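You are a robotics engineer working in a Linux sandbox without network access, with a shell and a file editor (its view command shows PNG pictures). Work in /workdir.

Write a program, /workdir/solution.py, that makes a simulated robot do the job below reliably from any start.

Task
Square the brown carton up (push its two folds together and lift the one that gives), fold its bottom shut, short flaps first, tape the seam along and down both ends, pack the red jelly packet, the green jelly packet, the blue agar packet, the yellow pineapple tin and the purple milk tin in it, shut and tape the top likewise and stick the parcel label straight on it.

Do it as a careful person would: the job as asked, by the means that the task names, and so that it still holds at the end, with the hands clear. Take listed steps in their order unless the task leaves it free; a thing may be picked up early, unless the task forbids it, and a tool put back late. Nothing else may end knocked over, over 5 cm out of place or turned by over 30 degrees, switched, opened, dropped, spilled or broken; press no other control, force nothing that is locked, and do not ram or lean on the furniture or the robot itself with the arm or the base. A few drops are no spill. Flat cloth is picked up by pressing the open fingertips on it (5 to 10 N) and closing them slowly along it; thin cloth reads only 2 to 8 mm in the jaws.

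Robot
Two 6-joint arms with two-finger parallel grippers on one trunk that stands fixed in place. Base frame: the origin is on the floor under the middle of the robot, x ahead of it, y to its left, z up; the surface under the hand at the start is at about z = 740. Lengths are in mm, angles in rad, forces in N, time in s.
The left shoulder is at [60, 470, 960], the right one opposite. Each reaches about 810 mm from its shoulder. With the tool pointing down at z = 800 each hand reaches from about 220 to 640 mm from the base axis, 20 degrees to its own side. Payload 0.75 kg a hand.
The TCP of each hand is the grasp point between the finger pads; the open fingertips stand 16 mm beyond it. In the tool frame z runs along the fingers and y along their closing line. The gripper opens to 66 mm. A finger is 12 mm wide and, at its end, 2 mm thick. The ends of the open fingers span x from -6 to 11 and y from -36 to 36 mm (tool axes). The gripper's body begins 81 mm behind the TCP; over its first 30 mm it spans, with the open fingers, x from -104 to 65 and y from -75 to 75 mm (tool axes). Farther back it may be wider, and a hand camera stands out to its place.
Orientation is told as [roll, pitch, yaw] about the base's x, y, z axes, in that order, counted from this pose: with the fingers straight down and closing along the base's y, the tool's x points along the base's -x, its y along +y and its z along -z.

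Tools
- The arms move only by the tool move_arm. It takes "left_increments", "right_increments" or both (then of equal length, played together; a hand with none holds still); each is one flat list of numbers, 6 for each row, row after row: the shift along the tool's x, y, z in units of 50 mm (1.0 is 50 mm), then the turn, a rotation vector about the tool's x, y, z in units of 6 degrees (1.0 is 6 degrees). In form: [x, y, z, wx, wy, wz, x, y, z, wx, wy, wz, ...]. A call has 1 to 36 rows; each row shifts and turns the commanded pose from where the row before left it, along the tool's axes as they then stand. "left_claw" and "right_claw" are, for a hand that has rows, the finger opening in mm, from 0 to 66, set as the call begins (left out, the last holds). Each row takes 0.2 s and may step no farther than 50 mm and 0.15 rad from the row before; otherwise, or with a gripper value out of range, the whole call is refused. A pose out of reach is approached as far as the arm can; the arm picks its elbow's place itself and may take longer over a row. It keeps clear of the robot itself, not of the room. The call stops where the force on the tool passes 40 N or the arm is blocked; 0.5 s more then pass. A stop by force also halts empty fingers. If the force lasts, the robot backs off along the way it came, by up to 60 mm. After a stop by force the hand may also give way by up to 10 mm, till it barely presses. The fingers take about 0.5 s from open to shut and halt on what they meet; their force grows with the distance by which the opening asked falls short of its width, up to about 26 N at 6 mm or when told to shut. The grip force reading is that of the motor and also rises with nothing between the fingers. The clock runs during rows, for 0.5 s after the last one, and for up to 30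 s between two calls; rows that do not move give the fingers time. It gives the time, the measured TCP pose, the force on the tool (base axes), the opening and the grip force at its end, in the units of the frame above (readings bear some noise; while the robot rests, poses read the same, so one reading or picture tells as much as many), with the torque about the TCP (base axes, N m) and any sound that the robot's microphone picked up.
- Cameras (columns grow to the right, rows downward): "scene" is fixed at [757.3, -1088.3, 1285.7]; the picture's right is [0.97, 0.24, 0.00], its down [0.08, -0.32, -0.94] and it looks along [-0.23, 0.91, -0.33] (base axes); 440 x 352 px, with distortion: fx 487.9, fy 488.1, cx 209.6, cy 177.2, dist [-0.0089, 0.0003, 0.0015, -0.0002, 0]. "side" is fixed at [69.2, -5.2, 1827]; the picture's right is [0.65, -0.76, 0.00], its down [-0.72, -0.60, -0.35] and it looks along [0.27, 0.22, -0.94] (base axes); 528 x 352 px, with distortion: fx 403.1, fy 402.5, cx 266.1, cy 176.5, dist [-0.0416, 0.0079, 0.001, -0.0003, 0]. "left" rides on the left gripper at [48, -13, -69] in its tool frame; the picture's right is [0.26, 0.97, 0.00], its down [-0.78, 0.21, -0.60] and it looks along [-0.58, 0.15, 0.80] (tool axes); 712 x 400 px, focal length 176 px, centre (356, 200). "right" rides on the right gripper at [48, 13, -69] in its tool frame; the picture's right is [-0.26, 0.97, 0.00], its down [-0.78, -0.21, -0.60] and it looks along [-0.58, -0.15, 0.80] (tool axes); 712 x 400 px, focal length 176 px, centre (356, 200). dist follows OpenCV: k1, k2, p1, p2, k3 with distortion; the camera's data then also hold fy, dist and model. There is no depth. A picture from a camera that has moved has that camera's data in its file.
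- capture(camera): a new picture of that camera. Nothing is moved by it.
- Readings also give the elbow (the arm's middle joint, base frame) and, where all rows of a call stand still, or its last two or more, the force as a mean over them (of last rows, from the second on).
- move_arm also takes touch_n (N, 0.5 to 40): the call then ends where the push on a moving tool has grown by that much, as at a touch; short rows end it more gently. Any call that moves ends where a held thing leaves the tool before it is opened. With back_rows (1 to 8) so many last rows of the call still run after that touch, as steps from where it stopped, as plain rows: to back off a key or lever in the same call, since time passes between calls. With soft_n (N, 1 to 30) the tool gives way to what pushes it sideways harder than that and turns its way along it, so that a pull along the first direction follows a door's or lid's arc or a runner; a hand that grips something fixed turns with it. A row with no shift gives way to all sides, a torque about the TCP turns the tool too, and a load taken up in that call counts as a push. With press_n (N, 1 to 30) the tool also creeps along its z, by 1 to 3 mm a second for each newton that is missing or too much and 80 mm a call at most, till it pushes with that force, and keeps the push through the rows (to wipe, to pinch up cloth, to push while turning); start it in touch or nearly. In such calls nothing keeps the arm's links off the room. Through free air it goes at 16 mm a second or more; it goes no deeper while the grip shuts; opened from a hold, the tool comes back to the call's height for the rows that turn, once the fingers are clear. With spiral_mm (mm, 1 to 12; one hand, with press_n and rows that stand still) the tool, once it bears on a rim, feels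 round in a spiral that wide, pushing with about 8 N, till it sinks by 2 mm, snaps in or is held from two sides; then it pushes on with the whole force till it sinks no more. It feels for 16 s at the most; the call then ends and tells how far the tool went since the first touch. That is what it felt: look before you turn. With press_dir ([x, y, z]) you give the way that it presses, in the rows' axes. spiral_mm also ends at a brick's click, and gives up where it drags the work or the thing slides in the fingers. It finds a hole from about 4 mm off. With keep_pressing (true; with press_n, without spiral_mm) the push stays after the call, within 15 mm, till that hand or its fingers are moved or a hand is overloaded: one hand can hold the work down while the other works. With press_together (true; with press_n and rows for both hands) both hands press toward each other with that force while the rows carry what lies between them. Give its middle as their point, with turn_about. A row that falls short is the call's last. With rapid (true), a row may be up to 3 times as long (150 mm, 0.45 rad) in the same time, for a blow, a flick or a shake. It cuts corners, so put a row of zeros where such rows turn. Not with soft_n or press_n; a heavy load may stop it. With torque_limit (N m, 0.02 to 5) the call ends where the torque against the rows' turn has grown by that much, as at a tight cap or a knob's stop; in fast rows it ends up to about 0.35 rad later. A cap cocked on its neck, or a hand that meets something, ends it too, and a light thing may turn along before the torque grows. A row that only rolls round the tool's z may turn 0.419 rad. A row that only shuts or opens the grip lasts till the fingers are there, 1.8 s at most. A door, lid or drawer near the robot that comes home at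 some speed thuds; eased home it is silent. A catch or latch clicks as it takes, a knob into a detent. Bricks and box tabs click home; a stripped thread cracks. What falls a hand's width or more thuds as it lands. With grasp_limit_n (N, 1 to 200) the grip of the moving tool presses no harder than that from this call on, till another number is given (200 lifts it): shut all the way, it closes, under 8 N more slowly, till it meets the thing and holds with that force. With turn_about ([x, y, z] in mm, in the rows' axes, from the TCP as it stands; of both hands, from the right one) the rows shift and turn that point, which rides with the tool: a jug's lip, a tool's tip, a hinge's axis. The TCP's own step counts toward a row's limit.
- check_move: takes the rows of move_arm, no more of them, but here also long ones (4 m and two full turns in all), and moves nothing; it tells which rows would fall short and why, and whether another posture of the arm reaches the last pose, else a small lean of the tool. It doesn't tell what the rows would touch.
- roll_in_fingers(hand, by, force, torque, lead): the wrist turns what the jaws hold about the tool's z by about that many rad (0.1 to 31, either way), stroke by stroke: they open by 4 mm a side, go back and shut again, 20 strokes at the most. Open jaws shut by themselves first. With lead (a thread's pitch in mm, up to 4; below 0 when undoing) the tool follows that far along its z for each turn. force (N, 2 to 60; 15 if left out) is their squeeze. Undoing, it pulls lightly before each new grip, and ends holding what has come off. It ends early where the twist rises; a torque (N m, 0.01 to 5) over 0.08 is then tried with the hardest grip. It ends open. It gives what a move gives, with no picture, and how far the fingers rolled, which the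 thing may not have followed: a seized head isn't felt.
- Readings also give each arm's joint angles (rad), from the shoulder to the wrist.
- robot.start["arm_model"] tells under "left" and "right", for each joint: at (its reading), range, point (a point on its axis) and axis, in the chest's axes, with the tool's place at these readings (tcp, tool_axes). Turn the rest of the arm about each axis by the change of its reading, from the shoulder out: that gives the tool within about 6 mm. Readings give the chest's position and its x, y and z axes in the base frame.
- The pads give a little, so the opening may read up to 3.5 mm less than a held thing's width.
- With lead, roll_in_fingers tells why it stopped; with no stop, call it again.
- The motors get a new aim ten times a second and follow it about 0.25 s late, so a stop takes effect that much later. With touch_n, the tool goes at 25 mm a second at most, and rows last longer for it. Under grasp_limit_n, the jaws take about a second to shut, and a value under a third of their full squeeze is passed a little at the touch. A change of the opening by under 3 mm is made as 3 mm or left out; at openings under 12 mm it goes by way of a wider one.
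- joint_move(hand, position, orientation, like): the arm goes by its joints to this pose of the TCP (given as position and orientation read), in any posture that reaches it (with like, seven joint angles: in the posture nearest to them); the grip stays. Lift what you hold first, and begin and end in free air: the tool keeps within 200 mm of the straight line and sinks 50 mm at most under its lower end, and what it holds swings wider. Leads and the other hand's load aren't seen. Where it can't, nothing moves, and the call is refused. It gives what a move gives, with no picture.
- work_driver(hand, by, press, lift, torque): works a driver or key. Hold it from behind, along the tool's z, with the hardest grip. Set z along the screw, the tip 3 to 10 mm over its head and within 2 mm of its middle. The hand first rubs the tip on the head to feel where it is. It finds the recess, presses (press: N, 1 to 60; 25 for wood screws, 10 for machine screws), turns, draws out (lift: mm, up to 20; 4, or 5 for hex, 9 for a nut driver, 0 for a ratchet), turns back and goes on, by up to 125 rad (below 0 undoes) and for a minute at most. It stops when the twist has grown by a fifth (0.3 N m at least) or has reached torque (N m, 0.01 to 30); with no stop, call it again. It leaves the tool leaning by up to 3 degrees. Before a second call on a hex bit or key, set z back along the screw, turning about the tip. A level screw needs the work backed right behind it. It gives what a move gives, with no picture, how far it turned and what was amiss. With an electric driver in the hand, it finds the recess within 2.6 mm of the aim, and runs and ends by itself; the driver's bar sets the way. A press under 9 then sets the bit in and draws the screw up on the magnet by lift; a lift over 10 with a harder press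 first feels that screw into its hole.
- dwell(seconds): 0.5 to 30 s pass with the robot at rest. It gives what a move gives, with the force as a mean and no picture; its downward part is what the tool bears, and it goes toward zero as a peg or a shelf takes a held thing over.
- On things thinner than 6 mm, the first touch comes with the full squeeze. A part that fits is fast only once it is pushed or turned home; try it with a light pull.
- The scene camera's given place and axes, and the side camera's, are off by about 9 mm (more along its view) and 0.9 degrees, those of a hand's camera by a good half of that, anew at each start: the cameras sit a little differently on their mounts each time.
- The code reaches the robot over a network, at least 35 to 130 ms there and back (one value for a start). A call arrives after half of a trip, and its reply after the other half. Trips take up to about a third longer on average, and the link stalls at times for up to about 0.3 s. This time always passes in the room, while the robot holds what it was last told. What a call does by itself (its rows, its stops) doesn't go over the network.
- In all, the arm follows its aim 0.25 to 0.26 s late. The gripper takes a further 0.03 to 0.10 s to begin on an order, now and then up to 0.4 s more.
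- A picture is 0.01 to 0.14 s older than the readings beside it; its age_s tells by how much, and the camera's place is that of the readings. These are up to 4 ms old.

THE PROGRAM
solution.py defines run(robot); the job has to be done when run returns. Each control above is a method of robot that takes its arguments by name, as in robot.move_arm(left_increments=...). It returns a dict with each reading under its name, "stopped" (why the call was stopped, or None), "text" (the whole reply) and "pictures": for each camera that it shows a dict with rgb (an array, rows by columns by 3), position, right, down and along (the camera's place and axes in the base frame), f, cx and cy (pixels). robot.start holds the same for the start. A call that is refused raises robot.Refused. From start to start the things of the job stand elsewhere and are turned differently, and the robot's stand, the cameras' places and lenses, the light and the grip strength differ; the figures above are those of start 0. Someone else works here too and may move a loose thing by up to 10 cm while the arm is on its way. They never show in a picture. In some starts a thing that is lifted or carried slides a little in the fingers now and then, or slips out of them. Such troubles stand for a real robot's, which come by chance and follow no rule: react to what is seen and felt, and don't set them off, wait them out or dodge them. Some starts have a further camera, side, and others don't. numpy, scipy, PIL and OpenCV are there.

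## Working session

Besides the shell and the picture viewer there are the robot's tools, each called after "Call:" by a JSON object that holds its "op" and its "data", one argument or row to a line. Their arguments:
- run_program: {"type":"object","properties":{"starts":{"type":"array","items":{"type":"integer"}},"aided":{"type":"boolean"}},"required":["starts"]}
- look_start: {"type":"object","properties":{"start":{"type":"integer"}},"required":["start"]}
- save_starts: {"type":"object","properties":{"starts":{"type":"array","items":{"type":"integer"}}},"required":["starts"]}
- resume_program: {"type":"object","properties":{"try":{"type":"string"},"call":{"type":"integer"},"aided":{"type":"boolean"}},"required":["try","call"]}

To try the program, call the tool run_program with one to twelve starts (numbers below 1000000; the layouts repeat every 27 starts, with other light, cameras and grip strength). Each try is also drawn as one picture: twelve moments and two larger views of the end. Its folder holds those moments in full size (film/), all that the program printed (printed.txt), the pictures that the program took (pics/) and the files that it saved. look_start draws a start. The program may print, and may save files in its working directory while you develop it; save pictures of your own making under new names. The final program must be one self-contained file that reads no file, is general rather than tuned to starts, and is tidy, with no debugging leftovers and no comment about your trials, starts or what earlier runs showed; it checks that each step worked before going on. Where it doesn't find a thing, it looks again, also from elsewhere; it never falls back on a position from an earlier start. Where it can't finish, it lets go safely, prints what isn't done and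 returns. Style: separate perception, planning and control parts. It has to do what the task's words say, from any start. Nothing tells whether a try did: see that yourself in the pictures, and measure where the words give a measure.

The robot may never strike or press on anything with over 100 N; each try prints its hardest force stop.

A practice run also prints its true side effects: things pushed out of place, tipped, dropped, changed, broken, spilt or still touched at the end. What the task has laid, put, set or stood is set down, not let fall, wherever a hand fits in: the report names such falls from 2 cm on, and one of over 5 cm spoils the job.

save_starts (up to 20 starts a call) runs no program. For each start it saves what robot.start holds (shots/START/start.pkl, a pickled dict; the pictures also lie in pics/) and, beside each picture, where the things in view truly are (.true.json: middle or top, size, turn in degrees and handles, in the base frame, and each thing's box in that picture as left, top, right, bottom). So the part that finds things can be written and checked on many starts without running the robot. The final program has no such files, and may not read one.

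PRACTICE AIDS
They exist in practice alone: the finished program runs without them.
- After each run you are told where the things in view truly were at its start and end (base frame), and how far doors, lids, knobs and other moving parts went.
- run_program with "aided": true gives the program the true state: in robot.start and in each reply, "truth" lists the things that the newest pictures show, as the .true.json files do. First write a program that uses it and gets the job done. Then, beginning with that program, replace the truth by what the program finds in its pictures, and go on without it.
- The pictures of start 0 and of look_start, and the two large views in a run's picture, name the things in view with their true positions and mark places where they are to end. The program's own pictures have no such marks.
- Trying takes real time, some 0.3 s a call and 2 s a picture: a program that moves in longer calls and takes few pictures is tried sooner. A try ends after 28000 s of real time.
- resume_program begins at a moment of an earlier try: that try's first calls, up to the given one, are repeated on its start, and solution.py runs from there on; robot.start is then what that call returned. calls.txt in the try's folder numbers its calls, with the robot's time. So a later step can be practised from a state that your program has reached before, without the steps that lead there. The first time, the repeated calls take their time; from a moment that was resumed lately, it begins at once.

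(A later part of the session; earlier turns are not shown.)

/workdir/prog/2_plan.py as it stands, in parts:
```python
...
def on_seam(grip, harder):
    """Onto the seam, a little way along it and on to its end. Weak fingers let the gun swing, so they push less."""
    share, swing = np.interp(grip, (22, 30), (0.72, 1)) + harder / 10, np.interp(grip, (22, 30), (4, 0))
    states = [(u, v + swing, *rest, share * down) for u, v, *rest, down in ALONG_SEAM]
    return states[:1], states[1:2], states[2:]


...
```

```bash
cd /workdir && sed -n 380,740p prog/4_job.py
```

```text
        """The fingers stand open astride the upright short flaps: take the box to the work place."""
        arms, start, middle = self.arms, self.box.spot, self.box.middle
        arms.move(pinch(start, middle))
        self.pinch_flaps()
        arms.move(carrying(start, WORK, middle), step=10)
        self.box = Box(WORK, middle)
        arms.move(pinch(WORK, middle - 2), step=5)
        arms.stay(HANDS, 4, claw=30)
        arms.move(pinch(WORK, middle, beyond=45))

    def centre_box(self, flaps, distance=18, angle=6, kind='card'):
        """Bring the box back to the work place if it has strayed from it."""
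        def act(number):
            box = self.box
            if flaps == UPRIGHT:
                arms.travel(pinch(box.spot, box.middle, beyond=50), box.top + 120, claw=44)
                self.carry_box()
            elif flaps == SPLAYED:
                arms.travel(in_corners(box.spot, 130, 32), CARRYING, claw=4)
                arms.move(sliding(box.spot, WORK), step=7)
            else:
                ways = shifting(box, WORK)
                arms.travel(ways[0], box.top + 120, claw=OPEN)
                arms.move(both(ways[1:]), step=8)
            self.box = replace(box, spot=WORK)

        def done():
            self.see_box(flaps, kind=kind)
            return self.box.spot.is_near(WORK, distance, angle)
        arms = self.arms
        if not self.box.spot.is_near(WORK, distance, angle):
            self.repeat('the box cannot be brought to the work place', act, done)

    def crease_short_flaps(self):
        """Push them in and pinch them against their walls, so that they stay down."""
        def act(number):
            nonlocal pinched
            pinched, angles = False, self.flaps[1::2]
            self.centre_box(UPRIGHT if max(angles) < 15 else self.flaps)
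            arms.travel(firsts(self.box.straddling(OVER_SHORT_FLAP)), 255, claw=OPEN)
            arms.move(self.box.straddling(SHORT_FLAP_IN if min(angles) < 40 else SHORT_FLAP_DOWN), step=12, hold=1)
            if max(arms.lag(hand)[2] for hand in HANDS) < 16:
                arms.stay(HANDS, 11, claw=0, grip=LIGHT)
                pinched = max(map(arms.gap, HANDS)) < 3 * BOARD
                arms.stay(HANDS, 4, claw=50)
            arms.move(self.box.straddling(OFF_SHORT_FLAP), step=15)

        def done():
            """The outline tells only whether a flap leans in; that it is creased has to be felt."""
            self.see_box(*((0, right, 0, left) for right in (90, 10) for left in (90, 10)))
            return pinched and min(self.flaps[1::2]) > 45
        arms, pinched = self.arms, False
        self.repeat('the short flaps do not stay down', act, done, 2 * TRIES)

    def fold_bottom(self):
        def act(number):
            if max(self.flaps[::2]) < 20:
                self.crease_short_flaps()
            self.centre_box(self.flaps, 30, 8)
            outside = {hand: outside_long(self.box, hand, 100, 56) for hand in HANDS}
            arms.travel(firsts(outside), 270, claw=4)
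            arms.move(outside, step=15)
            arms.move({hand: folding_long(self.box, hand, 0) for hand in HANDS}, step=7)
            self.let_long_flaps_go()
        arms = self.arms
        self.repeat('the long flaps do not fold', act, self.long_flaps_folded, TRIES + 1)

    def let_long_flaps_go(self):
        self.arms.wait(5)
        self.arms.move({hand: off_long(self.box, hand) for hand in HANDS}, step=10)

    def long_flaps_folded(self):
        self.see_box(AJAR, *HALF_FOLDED)
        return min(self.flaps[::2]) > 38 and min(self.flaps[1::2]) > 45

    # ---- Taping ------------------------------------------------------------------------

    def take_gun(self):
        """Pick the gun up and see how it lies in the fingers."""
        arms = self.arms
        self.ready_gun()
        self.grasp_gun(to_handle(self.gun, True, TAPE_GRIP))
        taking = gun_taking(self.gun)
        arms.move({'right': taking[1:-1]}, step=15)
        arms.stay(['right'], 3, claw=0, grip=FIRM)
        arms.move({'right': taking[-1]}, step=15)
        arms.carry('right', Load(GUN_WEIGHT, GUN_MIDDLE))
        self.set_down = partial(self.put_gun_down, rescue=True)
        arms.move({'right': [raised(taking[-1], 40), gun_upright(self.gun), SHOWING_GUN]}, step=20, hold=1)
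        self.hold = self.search(lambda views: find_hold(views, arms.pose('right')), gun_glance, 290, TRIES)
        self.check_gun()
        if not self.hold or not fit_to_tape(self.hold):
            raise Mishap('the gun lies badly in the fingers')
        arms.carry('right', Load(GUN_WEIGHT, GUN_MIDDLE, self.hold.roller))

    def put_gun_down(self, rescue=False):
        self.lower_gun(lambda slid: gun_taking(self.gun_place, slid)[::-1], self.gun_place, True, rescue)

    def draw_tape(self, aside, harder):
        def roll(states, **options):
            arms.move({'right': rolling(box, self.hold, states, aside)}, **options)
        arms, box = self.arms, self.box
        onto_first_end, up_first_end = on_first_end(arms.grip('right'), harder)
        onto_seam, seam_start, along_seam = on_seam(arms.grip('right'), harder)
        arms.travel({'left': landing(box)[0]}, box.top + 100, claw=OPEN)
        arms.move({'left': landing(box)[1:]}, step=6, spin=3.5)
        roll(to_first_end(box))
        roll(onto_first_end, step=5, hold=3)
        roll(up_first_end, step=6)
        roll(OVER_FIRST_EDGE, step=6)
        roll(onto_seam, step=4, hold=2)
        roll(seam_start, step=7)
        arms.move({'left': making_way(box)}, step=10)
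        roll(along_seam, step=7)
        arms.move({'left': steadying(box)[:2]}, step=15)
        arms.move({'left': steadying(box)[2:]}, step=4)
        roll(DOWN_SECOND_END, step=5)
        roll(CUTTING, step=5, spin=3)
        roll(OFF_SECOND_END, step=15)
        arms.move({'left': steadying(box)[1::-1]}, step=12)

    def tape(self):
        def act(number):
            kind = 'taped card' if number else 'card'
            self.centre_box(self.flaps, 35, 8, kind)
            self.take_gun()
            self.see_box(self.flaps, kind=kind, hands=['left'])
            self.draw_tape(*PASSES[number])
            self.arms.move({'right': gun_upright(self.gun_place)}, step=20)
            self.put_gun_down()

        def done():
            if self.gun_astray:
                self.ready_gun()
            self.see_box(SHUT, AJAR, kind='taped card')
            box, views = self.box, self.views

            def taped(more):
                views.extend(more)
                return seam_is_taped(views, box.spot, box.top) and ends_are_taped(views, box.spot, box.top)
            shut = np.mean(self.flaps[::2]) > 66
            return shut and self.search(taped, lambda n: end_glances(box, n), box.top + 45, 2)
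        self.repeat('the tape does not hold', act, done, len(PASSES))

    # ---- Turning the box over and filling it -------------------------------------------

    def turn_box(self):
        def act(number):
            spot = self.box.spot
            ways = to_corners(spot)
            arms.travel(ways[0], 240, claw=OPEN)
            arms.move(both(ways[1:4]), spin=8)
            arms.move(both(ways[4:]), step=10)
            arms.move(by_corners(spot, STANDING, 0, 35, squeeze=12), hold=2)
            arms.move(turning_over(spot, WORK))
            self.box = replace(self.box, spot=turned_over(WORK))
            arms.move(by_corners(WORK, SITTING - 2, 180, -35, squeeze=12), step=5)
            arms.move(both(off_corners(WORK)[:2]), step=7)
            arms.move(off_corners(WORK)[2])

        def done():
            """The outline is the same either way up, but the tape shows only on the shut side."""
            self.box = Box(self.box.spot, SITTING)
            self.see_box(UPRIGHT, kind='taped card')
            return not shows_tape(self.views, self.box.spot, STANDING + SITTING)
        arms = self.arms
        self.repeat('the box does not turn over', act, done)
        self.centre_box(UPRIGHT)

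    def bend_out(self, long, start=20):
        ways = splaying(self.box, long, start)
        self.arms.travel(firsts(ways), 200, claw=4)
        self.arms.move({hand: w[1:-1] for hand, w in ways.items()}, step=8, hold=5)
        self.arms.move({hand: w[-1] for hand, w in ways.items()}, step=15)

    def splay(self):
        def act(number):
            self.bend_out(long=False)
            self.bend_out(long=True)

        def done():
            self.see_box(SPLAYED)
            return max(self.flaps) < -20
        self.repeat('the flaps do not stay out of the way', act, done)

    def see_good(self, good, astray):
        """Update its spot and give it as it lies; if it may have tumbled, look from high up first."""
        def glances(spot, number):
            way = picking(good, spot, [])
            return {nearer_hand(spot): glance(way.p, way.R, (0, 0, 85), number)}
        for number in range(TRIES):
            lying, spot = good, self.goods[good]
            if astray or number:
                lying, spot = find_fallen_good(self.sweep(LOOKOUTS, 290), good, self.gun)
            if lying == good:
                spot = self.follow_up(lambda views, near: find_good(views, good, near), glances, spot, CARRYING)
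            if spot:
                self.goods[good] = spot
                return lying
        raise Trouble(f'the {good.name} is not to be found')

    def pack(self, good):
        def act(number):
            nonlocal lying, released
            released = False
            self.centre_box(SPLAYED, 30, 9)
            lying = self.see_good(good, number > 0)
            spot = self.goods[good]
            hand = nearer_hand(spot)
            others = {other: place for other, place in self.goods.items() if other != good}
            way = picking(lying, spot, obstacles(others, self.label, self.gun, self.box))
            middle = way.R.T @ (spot.at(height=lying.height / 2) - way.p) * (1, 0, 1)
            arms.travel({hand: drawn_back(way, 55)}, 120 if lying == good else CARRYING, claw=opening_for(lying))
            arms.move({hand: way}, step=5, touch=BUMP)
            arms.stay([hand], 8, claw=0, grip=GENTLE)
            check_hold(hand)
            arms.carry(hand, Load(1))
            self.set_down = lambda: carry(hand, way)
            arms.move({hand: lifting(hand, way)}, step=30)
            self.see_box(SPLAYED, hands=[other for other in HANDS if other != hand], afar=True)
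            if not self.box.spot.is_near(WORK, 45, 14):
                raise Mishap('the box has moved')
            carry(hand, packing(self.box, lying, middle))
            released = True

        def carry(hand, way):
            check_hold(hand)
            arms.move({hand: over_the_top(hand, arms.goal(hand), raised(way, 50), CARRYING)}, step=30, spin=7)
            arms.move({hand: way}, step=10)
            self.set_down = None
            arms.carry(hand)
            held = arms.gap(hand)
            arms.stay([hand], 3, claw=min(max(held, lying.width) + 6, OPEN))
            if arms.gap(hand) < held + 2:
                raise Mishap('the fingers do not open')
            arms.move({hand: [drawn_back(way, 30), highest(hand, way, 190)]}, step=20)

        def check_hold(hand):
            if not -6 < arms.gap(hand) - lying.width < 9:
                raise Mishap(f'the fingers do not hold the {good.name}')

        def done():
            """It shows in the box, or it was held till the fingers opened in a box that has stayed put."""
            before = self.box.spot
            self.see_box(SPLAYED, hands=[nearer_hand(self.goods[good])])
            spot = self.box.spot
            return shows_in_box(self.views, lying, spot) or released and (spot.is_near(before, 15, 8) or self.search(
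                lambda views: shows_in_box(views, lying, spot), lambda n: box_glance(spot, 150, n), 195))
        arms, lying, released = self.arms, good, False
        self.repeat(f'the {good.name} cannot be packed', act, done, 2 * TRIES)
        del self.goods[good]

    def fill(self):
        self.splay()
        for good in GOODS:
            self.pack(good)

    def hold_short_flaps(self):
        """They spring back, so the right hand stays on them."""
        arms, box = self.arms, self.box
        short = folding_short(box)
        arms.travel(firsts(short), 210, claw=4)
        arms.move({hand: ways[1] for hand, ways in short.items()})
        arms.move({hand: ways[2:] for hand, ways in short.items()}, step=10, hold=10)
        arms.move(off_short(box), step=15)
        arms.move({'right': bridging(box)[:2]}, claw=OPEN)
        arms.move({'right': bridging(box)[2:]}, step=8)

    def hold_far_flap(self):
        """A long flap that meets a short one's edge stops the hand, or pushes the box away."""
        arms = self.arms
        half_way, down = holding_far_long(self.box)
        arms.move({'left': to_far_long(self.box)}, step=20)
        before = arms.view('right')
        arms.move({'left': half_way}, step=8)
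        if np.linalg.norm(arms.lag('left')) > 16 or has_slid(before, arms.view('right')):
            raise Mishap('a long flap jams')
        arms.move({'left': down}, step=8)

    def fold_top(self):
        def act(number):
            if number:
                self.centre_box(self.flaps, 26, 6)
                self.bend_out(long=True, start=36)
                self.see_box(*HALF_FOLDED)
            self.hold_short_flaps()
            self.hold_far_flap()
            arms.move({'right': off_bridge(self.box)}, step=15)
            arms.move({'right': outside_long(self.box, 'right', 165, 20)[1]}, claw=4)
            arms.move({'right': folding_long(self.box, 'right', -60)}, step=8)
            self.let_long_flaps_go()
        arms = self.arms
        self.see_box(SPLAYED)
        self.centre_box(SPLAYED, 26, 6)
        self.repeat('the flaps do not fold', act, self.long_flaps_folded, TRIES + 1)

    # ---- The label ---------------------------------------------------------------------

    def see_label(self):
        def glances(spot, number):
            return {'left': glance(spot.at(height=FEEDER), aim(spot.yaw, 30), (0, 0, 90), number)}
        for _ in range(TRIES):
            found = self.follow_up(sought_label().find, glances, self.label, 220)
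            if found:
                self.label = found
                return
            self.label = next(iter(sought_label().guess(self.sweep(LOOKOUTS, 290))), self.label)
        raise Trouble('the label is not to be found')

    def stick_label(self):
        def act(number):
            box = self.box
            self.see_label()
            peel, lay = peeling(self.label), laying_label(box)
            arms.travel({'left': peel[0]}, 170, claw=24)
            arms.move({'left': peel[1]}, step=8)
            arms.stay(['left'], 8, claw=0, grip=FIRM)
            arms.move({'left': peel[2:]}, step=7)
            arms.move({'left': lay[0], 'right': ready_to_dab(box)}, claw={'right': 44})
            arms.move({'left': lay[1:5]}, step=5)
            arms.move({'right': raised(dabbing(box, 28)[0], 45)})
            arms.move({'right': dabbing(box, 28)}, step=5)
            arms.move({'left': lay[5]}, claw=12, hold=3)
            arms.move({'left': lay[6:]}, step=8)
            arms.move({'right': dabbing(box, -28)}, step=5)
            arms.shift('right', 100 * Z)

        def stuck():
            box = self.box
            sought = sought_label(box.top, range(-90, 90, 6))
            return self.search(lambda views: sought.find(views, box.spot),
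                               lambda n: {'right': box_glance(box.spot, box.top, n)['right']}, box.top + 100, TRIES)
        arms = self.arms
        self.see_box(SHUT, kind='taped card')
        self.centre_box(SHUT, 35, 8, 'taped card')
        arms.rest('right')
        label = self.repeat('the label is not on the box', act, stuck)
        arms.rest(*HANDS)
        if abs(wrap(label.yaw - self.box.spot.yaw, 0, 180)) > 10:
            raise Trouble('the label sticks askew')


def run(robot):
    job = Job(robot)
    steps = job.steps()
    for number, (name, step) in enumerate(steps):
        try:
            step()
        except (Trouble, ArithmeticError, ValueError) as trouble:
            job.let_go()
            print(f'Could not {name}: {trouble}.')
            print('Not done:', '; '.join(name for name, _ in steps[number:]) + '.')
            return
    print('The box is packed, taped and labelled.')
```

```bash
cd /workdir && cat prog/3_control.py; sed -n 228,395p prog/2_plan.py
```

```text
# ======================================================================================
# Control
# ======================================================================================

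JOINT_STIFFNESS = vec(75, 270, 200, 75, 150, 11) * 1000
MAX_ROWS = 36


class Stopped(Mishap):
    """The robot refused a move or ended it early."""


@dataclass
class Load:
    """What a hand carries, and the point at which it pushes (tool axes)."""
    weight: float = 0.0
    middle: np.ndarray = field(default_factory=ZERO.copy)
    contact: np.ndarray = field(default_factory=ZERO.copy)


class Arm:
    """Turns true joint angles and wanted pushes into commands for one soft arm."""

    def __init__(self, hand, calibration):
        self.hand = hand
        self.calibration = calibration
        self.load = Load()
        self.command = self.goal = self.drag = None

    def true_joints(self, reply):
        return read_joints(reply, self.hand) + self.calibration.joints(self.hand)

    def reset(self, reply):
        """After a stop the arm is told to stay where it is."""
        self.goal, self.drag = Row(self.true_joints(reply), ZERO), np.zeros(6)
        self.command = self.command_for(self.goal)

    def lead(self, posture, q):
        """How far the command has to lie ahead to make up for sag and friction."""
        upper, fore = np.sin(q[1] + ELBOW_OFFSET), np.sin(q[1] + q[2])
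        along = posture.axes @ np.cross(Z, posture.R[:, 2])
        across = posture.axes @ np.cross(Z, posture.R[:, 0])
        sag = vec(0, -17.3 * upper - 8.9 * fore - 3.4 * along[1], -6.9 * fore - 4.9 * along[2],
                  -6.8 * along[3] + 3.4 * across[3], -4.2 * along[4] + 2 * across[4], 0)
        friction = vec(2, 6.5 + 13 * abs(upper), 7 + 2 * along[2], 3.5, 3.5, 3.5)
        return (sag + friction * self.drag) / 1000

    def command_for(self, row):
        posture = forward(self.hand, row.q)
        lift = self.load.weight * Z
        torque = (np.cross(posture.R @ self.load.contact, row.push)
                  + np.cross(posture.R @ self.load.middle, lift))
        give = posture.jacobian(posture.p).T @ np.r_[row.push + lift, torque] / JOINT_STIFFNESS
        q = row.q - self.calibration.joints(self.hand) + self.lead(posture, row.q) + give
        aimed = forward(self.hand, q)
        return aimed.p, aimed.R

    def advance(self, row):
        """The shift and turn, in the robot's units, that lead on to this row."""
        self.drag = np.clip(self.drag + (row.q - self.goal.q) / 0.004, -1, 1)
        (p0, R0), (p1, R1) = self.command, self.command_for(row)
        shift, spin = R0.T @ (p1 - p0), rotvec(R0.T @ R1)
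        shift *= min(1, 49.5 / max(np.linalg.norm(shift), 1e-9))
        spin *= min(1, 0.148 / max(np.linalg.norm(spin), 1e-9))
        self.command, self.goal = (p0 + R0 @ shift, R0 @ turn(spin)), row
        return [*(shift / 50), *(spin / (6 * DEG))]


class Arms:
    """Both arms: plays planned ways and tells how they went."""

    def __init__(self, robot, calibration):
        self.robot = robot
        self.reply = robot.start
        self.arm = {hand: Arm(hand, calibration) for hand in HANDS}
        self.reset()

    def reset(self):
        for arm in self.arm.values():
            arm.reset(self.reply)

    def call(self, control, **arguments):
        try:
            self.reply = control(**arguments)
            reason = self.reply['stopped'] or next((key for key in self.reply if 'out of reach' in key), None)
        except self.robot.Refused as refusal:
            reason = f'refused: {refusal}'
        if reason:
            self.reset()
            raise Stopped(reason)

    def pose(self, hand):
        return forward(hand, self.arm[hand].true_joints(self.reply))

    def goal(self, hand):
        row = self.arm[hand].goal
        posture = forward(hand, row.q)
        return Way(posture.p, posture.R, row.push, wrist_up=row.q[4] < 0)

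    def lag(self, hand):
        """From where the hand should be to where it is."""
        return self.pose(hand).p - self.goal(hand).p

    def gap(self, hand):
        return self.reply[hand + '_finger_gap']

    def grip(self, hand):
        return self.reply[hand + '_finger_force']

    def carry(self, hand, load=None):
        self.arm[hand].load = load or Load()

    def jump(self, hand, q):
        """A move by the joints, after which the commanded pose is known."""
        arm = self.arm[hand]
        arm.goal, arm.drag = Row(q, ZERO), np.zeros(6)
        p, R = arm.command = arm.command_for(arm.goal)
        like = np.insert(for_hand(hand, q), 2, 0.0)
        angles = Rotation.from_matrix(R @ DOWN).as_euler('xyz')
        self.call(self.robot.joint_move, hand=hand, position=p.tolist(), orientation=angles.tolist(),
                  like=like.tolist())

    def move(self, ways, step=25.0, spin=6.0, hold=0, claw=None, grip=None, touch=None):
        """Play ways ({hand: way or list}) together.

        claw is one opening or {hand: opening}; grip limits the squeeze; a push of touch stops the move.
        """
        rows = plan_rows({hand: self.arm[hand].goal for hand in ways}, ways, step, spin)
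        options = {name: force for name, force in (('grasp_limit_n', grip), ('touch_n', touch)) if force}
        if claw is not None:
            openings = claw if isinstance(claw, dict) else dict.fromkeys(ways, claw)
            options.update({hand + '_claw': float(gap) for hand, gap in openings.items()})
        rows += rows[-1:] * hold
        for first in range(0, len(rows), MAX_ROWS):
            for hand in ways:
                options[hand + '_increments'] = [float(x) for row in rows[first:first + MAX_ROWS]
                                                 for x in self.arm[hand].advance(row[hand])]
            self.call(self.robot.move_arm, **options)

    def travel(self, ways, height, claw=None):
        """Go to poses by way of a height over the table; a wrist that has to flip does so up there."""
        for hand, way in ways.items():
            if way.wrist_up != self.goal(hand).wrist_up:
                self.move({hand: highest(hand, self.goal(hand), height)})
                above = highest(hand, way, height)
                self.jump(hand, solve(hand, above.p, above.R, above.wrist_up))
        self.move({hand: over_the_top(hand, self.goal(hand), way, height) for hand, way in ways.items()},
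                  step=40, spin=8, hold=1, claw=claw)

    def rest(self, *hands):
        self.travel({hand: at_joints(hand, REST) for hand in hands}, 290)

    def stay(self, hands, rows, claw=None, grip=None):
        self.move({hand: self.goal(hand) for hand in hands}, hold=rows - 1, claw=claw, grip=grip)

    def shift(self, hand, by, **options):
        goal = self.goal(hand)
        self.move({hand: replace(goal, p=goal.p + by, push=ZERO)}, **options)

    def wait(self, seconds):
        self.call(self.robot.dwell, seconds=seconds)

    def view(self, hand):
        picture = self.robot.capture(camera=hand)['pictures'][hand]
        return View(hand, read_joints(self.reply, hand), self.gap(hand), picture, self.arm[hand].calibration)

            for rise in (0, 12, 25, 37, 45, 65)]


def gun_tipping(R, p, room):
    """Onto the handle of a gun that stands on its roll, over toward a place with room, and off it again."""
    handle, foot = p - 70 * R[:, 0], p + R @ vec(*HUB, 0) - ROLL_RADIUS * Z
    sides = sorted((R[:, 2], -R[:, 2]), key=lambda side: side @ (foot - room.at()))
    for tilt, side, quarter in product((0, 25, -25), sides, (90, -90)):
        pivot, hand = foot + 25 * side, aim(heading(side) + quarter, tilt)
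        leans = (about(np.cross(Z, side), angle) for angle in (0, 13, 26, 39, 52))
        ways = [reaching(pivot + lean @ (handle - pivot), lean @ hand, PAD) for lean in leans]
        ways = [drawn_back(ways[0], 70), *ways, drawn_back(ways[-1], 50)]
        if passable('right', ways):
            return ways
    raise Unreachable('the tape gun stands out of reach')


def gun_upright(spot):
    return reaching(spot.at(-90, 0, 270), aim(spot.yaw, GUN_TILT), PAD)


# ---- Squaring the carton and standing it up --------------------------------------------

CORNER, FLANK, FINGER_WIDTH = vec(-6, 0, TIP), vec(-6, 0, TIP - 12), 12.0
POKES = ((17, 46), (24, 40), (12, 50))
STOOD_UP, WORK = Spot(393, 0, -90), Spot(405, 0, -48)


def free_stretch(goods):
    """The y of the nearest goods on the right and on the left of the carton."""
    ys = [spot.y for spot in goods]
    return max([-500] + [y for y in ys if y < -100]), min([400] + [y for y in ys if y > 0])


def squaring_place(goods):
    """Where both arms reach the flat carton's folds and both hands clear the goods."""
    right, left = free_stretch(goods)
    return Spot(430, np.clip((right + 410 + left - 266) / 2, -70, 120), -90)


def tube_place(goods, label):
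    return Spot(465, np.clip(min(free_stretch(goods)[1] - 280, label.y - 350), -95, 0), -90)


def pressing_flat(spot, height, push=ZERO):
    """The fingertips on top of the flat carton."""
    return {hand: reaching(spot.at(u, -35, height), aim(spot.yaw + 90 - s * 90, 24), push=push)
            for (hand, s), u in zip(SIDES, (-50, 190))}


def dragging(start, end):
    steps = []
    for share in (0.02, 0.25, 0.5, 0.75, 1):
        now, ahead = (pressing_flat(start.toward(end, k), 10) for k in (share, share + 0.01))
        steps.append({hand: replace(way, push=1.5 * unit(ahead[hand].p - way.p) - 4 * Z) for hand, way in now.items()})
    return both(steps)


def squeezing(a, b, tilts, squeeze, apart=0.0, down=(0, 0), contacts=(CORNER, CORNER)):
    """The left fingertips at a and the right ones at b, pushing toward each other."""
    line = unit(b - a)
    return {hand: reaching(point - s * apart * unit(line * (1, 1, 0)), aim(heading(s * line), tilt), contact,
                           s * squeeze * line - weight * Z)
            for (hand, s), point, tilt, weight, contact in zip(SIDES, (a, b), tilts, down, contacts)}


def flat_folds(spot, poke, squeeze, lifted=0.0, apart=0.0, down=0.0):
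    """The flat carton between the hands; it gives most easily when poked between its layers.

    poke holds the tilts that bring the fingers' corners to that height as they stand on the table.
    """
    left, right = (FINGER_WIDTH * sin(tilt) for tilt in poke)
    a = spot.at(-LENGTH / 2, 0, left + 5 * lifted)
    b = spot.at(LENGTH / 2 + WIDTH - 10 * lifted ** 2, 0, right + 85 * lifted)
    return squeezing(a, b, (poke[0] + 12 * lifted, poke[1] - 14 * lifted), squeeze, apart, (down, down))


def open_folds(spot, shear, tipped, squeeze, apart=0.0, down=0.0):
    """The opened carton between the hands, tipped up about its lower right crease."""
    crease, rise = spot.at(LENGTH / 2, 0, BOARD + min(3, tipped)), shear - tipped
    tilts = max(17 + min(18, tipped), rise - 40), 8 + 0.4 * tipped
    skin = BOARD * sin(rise) * spot.U
    a = crease + LENGTH * (Z * sin(tipped) - spot.U * cos(tipped)) - skin
    b = crease + WIDTH * (Z * sin(rise) + spot.U * cos(rise)) + skin
    a[2] = max(a[2], TABLE + FINGER_WIDTH * sin(tilts[0]))
    b += spot.U * (TIP - FLANK[2]) * max(0, sin(tilts[1] + rise - 90))
    return squeezing(a, b, tilts, squeeze, apart, (down, 0), (CORNER, FLANK))


def pushing_open(spot, shear):
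    """The right fold is pushed up along its arc, as far as the left hand leaves room."""
    return both([open_folds(spot, angle, 0, 3, down=1) for angle in np.linspace(shear, max(shear, 66), 4)])


def overbending(start, end, shear):
    """Card springs back, so it is bent as far past square as it goes."""
    states = ((max(78, shear + 8), 10, 5), (max(94, shear + 16), 28, 5), (115, 42, 5), (135, 50, 6), (135, 50, 13))
    return both([open_folds(start.toward(end, min(1, n / 3)), *state) for n, state in enumerate(states)])


def letting_out(spot):
    states = ((125, 40, 4), (108, 25, 3), (95, 14, 2), (85, 6, 1), (80, 6, 0, 20))
    return both([open_folds(spot, *state) for state in states])


def pinch(spot, middle, tumble=90.0, tilt=24.0, beyond=0.0):
    """Both hands on the short flaps, or so far beyond; at tumble 0 these point at the robot, at 90 up."""
    up = about(spot.U, -tumble) @ -spot.V
    return {hand: Way(spot.at(-s * (LENGTH + BOARD) / 2, 0, middle) + (SHORT_HINGE + 60 + beyond) * up,
                      aim(spot.yaw + 90, tilt)) for hand, s in SIDES}


def to_lying_flaps(tube):
    """From the robot's side onto the short flaps of the lying carton."""
    high, near, there = (pinch(spot, HALF_WIDTH, 0, tilt) for spot, tilt in
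                         ((tube.shifted(v=-50), 30), (tube, 55), (tube, 65)))
    return [{hand: raised(drawn_back(high[hand], 15), 140) for hand in HANDS},
            {hand: drawn_back(near[hand], 45) for hand in HANDS},
            {hand: drawn_back(there[hand], 25) for hand in HANDS}, there]


def tumbling(start, end):
    return both([pinch(start.toward(end, a / 90), STANDING * sin(a) + HALF_WIDTH * cos(a) + 14 - a / 15, a, 65 - a)
                 for a in range(0, 91, 10)])


def carrying(start, end, middle):
    return both([pinch(start.toward(end, share), middle + 10) for share in (0, 0.25, 0.5, 0.75, 1)])


def in_corners(spot, height, inset, spread=0.0):
    """Closed fingers inside two opposite corners of the open box, pushing outward."""
    return {hand: reaching(spot.at(-s * (LENGTH / 2 - inset - 3), s * (WIDTH / 2 - inset), height),
                           aim(spot.yaw + 48 - s * 45, 14, -s * 45), push=s * spread * unit(spot.V - spot.U))
            for hand, s in SIDES}


def sliding(start, end):
    return both([in_corners(start, 62, 32)] + [in_corners(start.toward(end, k / 4), 62, 13, 4) for k in range(5)]
                + [in_corners(end, 62, 30), in_corners(end, 130, 32)])


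def box_glance(spot, top, number=0, afar=False):
    """Both cameras on the box, each from its own side; from afar they leave room to work at it."""
    azimuth, tilt, distance = (84, 42, 330) if afar else (72, 32, 200)
    return {hand: glance(spot.at(height=top - 40), aim(-s * azimuth, tilt), (-20, 0, distance), number)
            for hand, s in SIDES}


# ---- Flaps -----------------------------------------------------------------------------

@dataclass(frozen=True)
class Box:
    """The opened carton: the left hand has the short flap at -u and the long flap at +v."""
    spot: Spot
    middle: float

    @property
    def top(self):
        return self.middle + LONG_HINGE + BOARD / 2

    def tips(self, u, v, over, azimuth, tilt, down=0.0):
        """The fingertips so far over the shut box's top."""
        return reaching(self.spot.at(u, v, self.top + over), aim(azimuth, tilt), push=-down * Z)

    def on_flap(self, hand, long, angle, radius, R, force=0.0, face=1):
        """The fingertips on a flap's outer (1) or inner (-1) face."""
        s = dict(SIDES)[hand]
```

```bash
cd /workdir && sed -i 's/(22, 30), (0.72, 1))/(22, 30), (0.75, 1))/' prog/2_plan.py && grep -n "0.75, 1))" prog/2_plan.py && dev/build.sh && awk 'length>120' prog/*.py | wc -l && cp solution.py x/final_v6.py && rm -rf x/prog_v6 && cp -r prog x/prog_v6 && (python3 -m pyflakes solution.py 2>&1 || true) && tail -5 solution.py && grep -n "open(\|truth\|pickle\|import os" solution.py
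```

```text
511:    share, swing = np.interp(grip, (22, 30), (0.75, 1)) + harder / 10, np.interp(grip, (22, 30), (4, 0))
2596 solution.py
0
python3.13: No module named pyflakes
            job.let_go()
            print(f'Could not {name}: {trouble}.')
            print('Not done:', '; '.join(name for name, _ in steps[number:]) + '.')
            return
    print('The box is packed, taped and labelled.')
1282:def pushing_open(spot, shear):
2154:    def break_open(self, poke):
2182:                self.break_open(POKES[number % len(POKES)])
2185:            arms.move(pushing_open(self.carton, self.shear), step=7)
```

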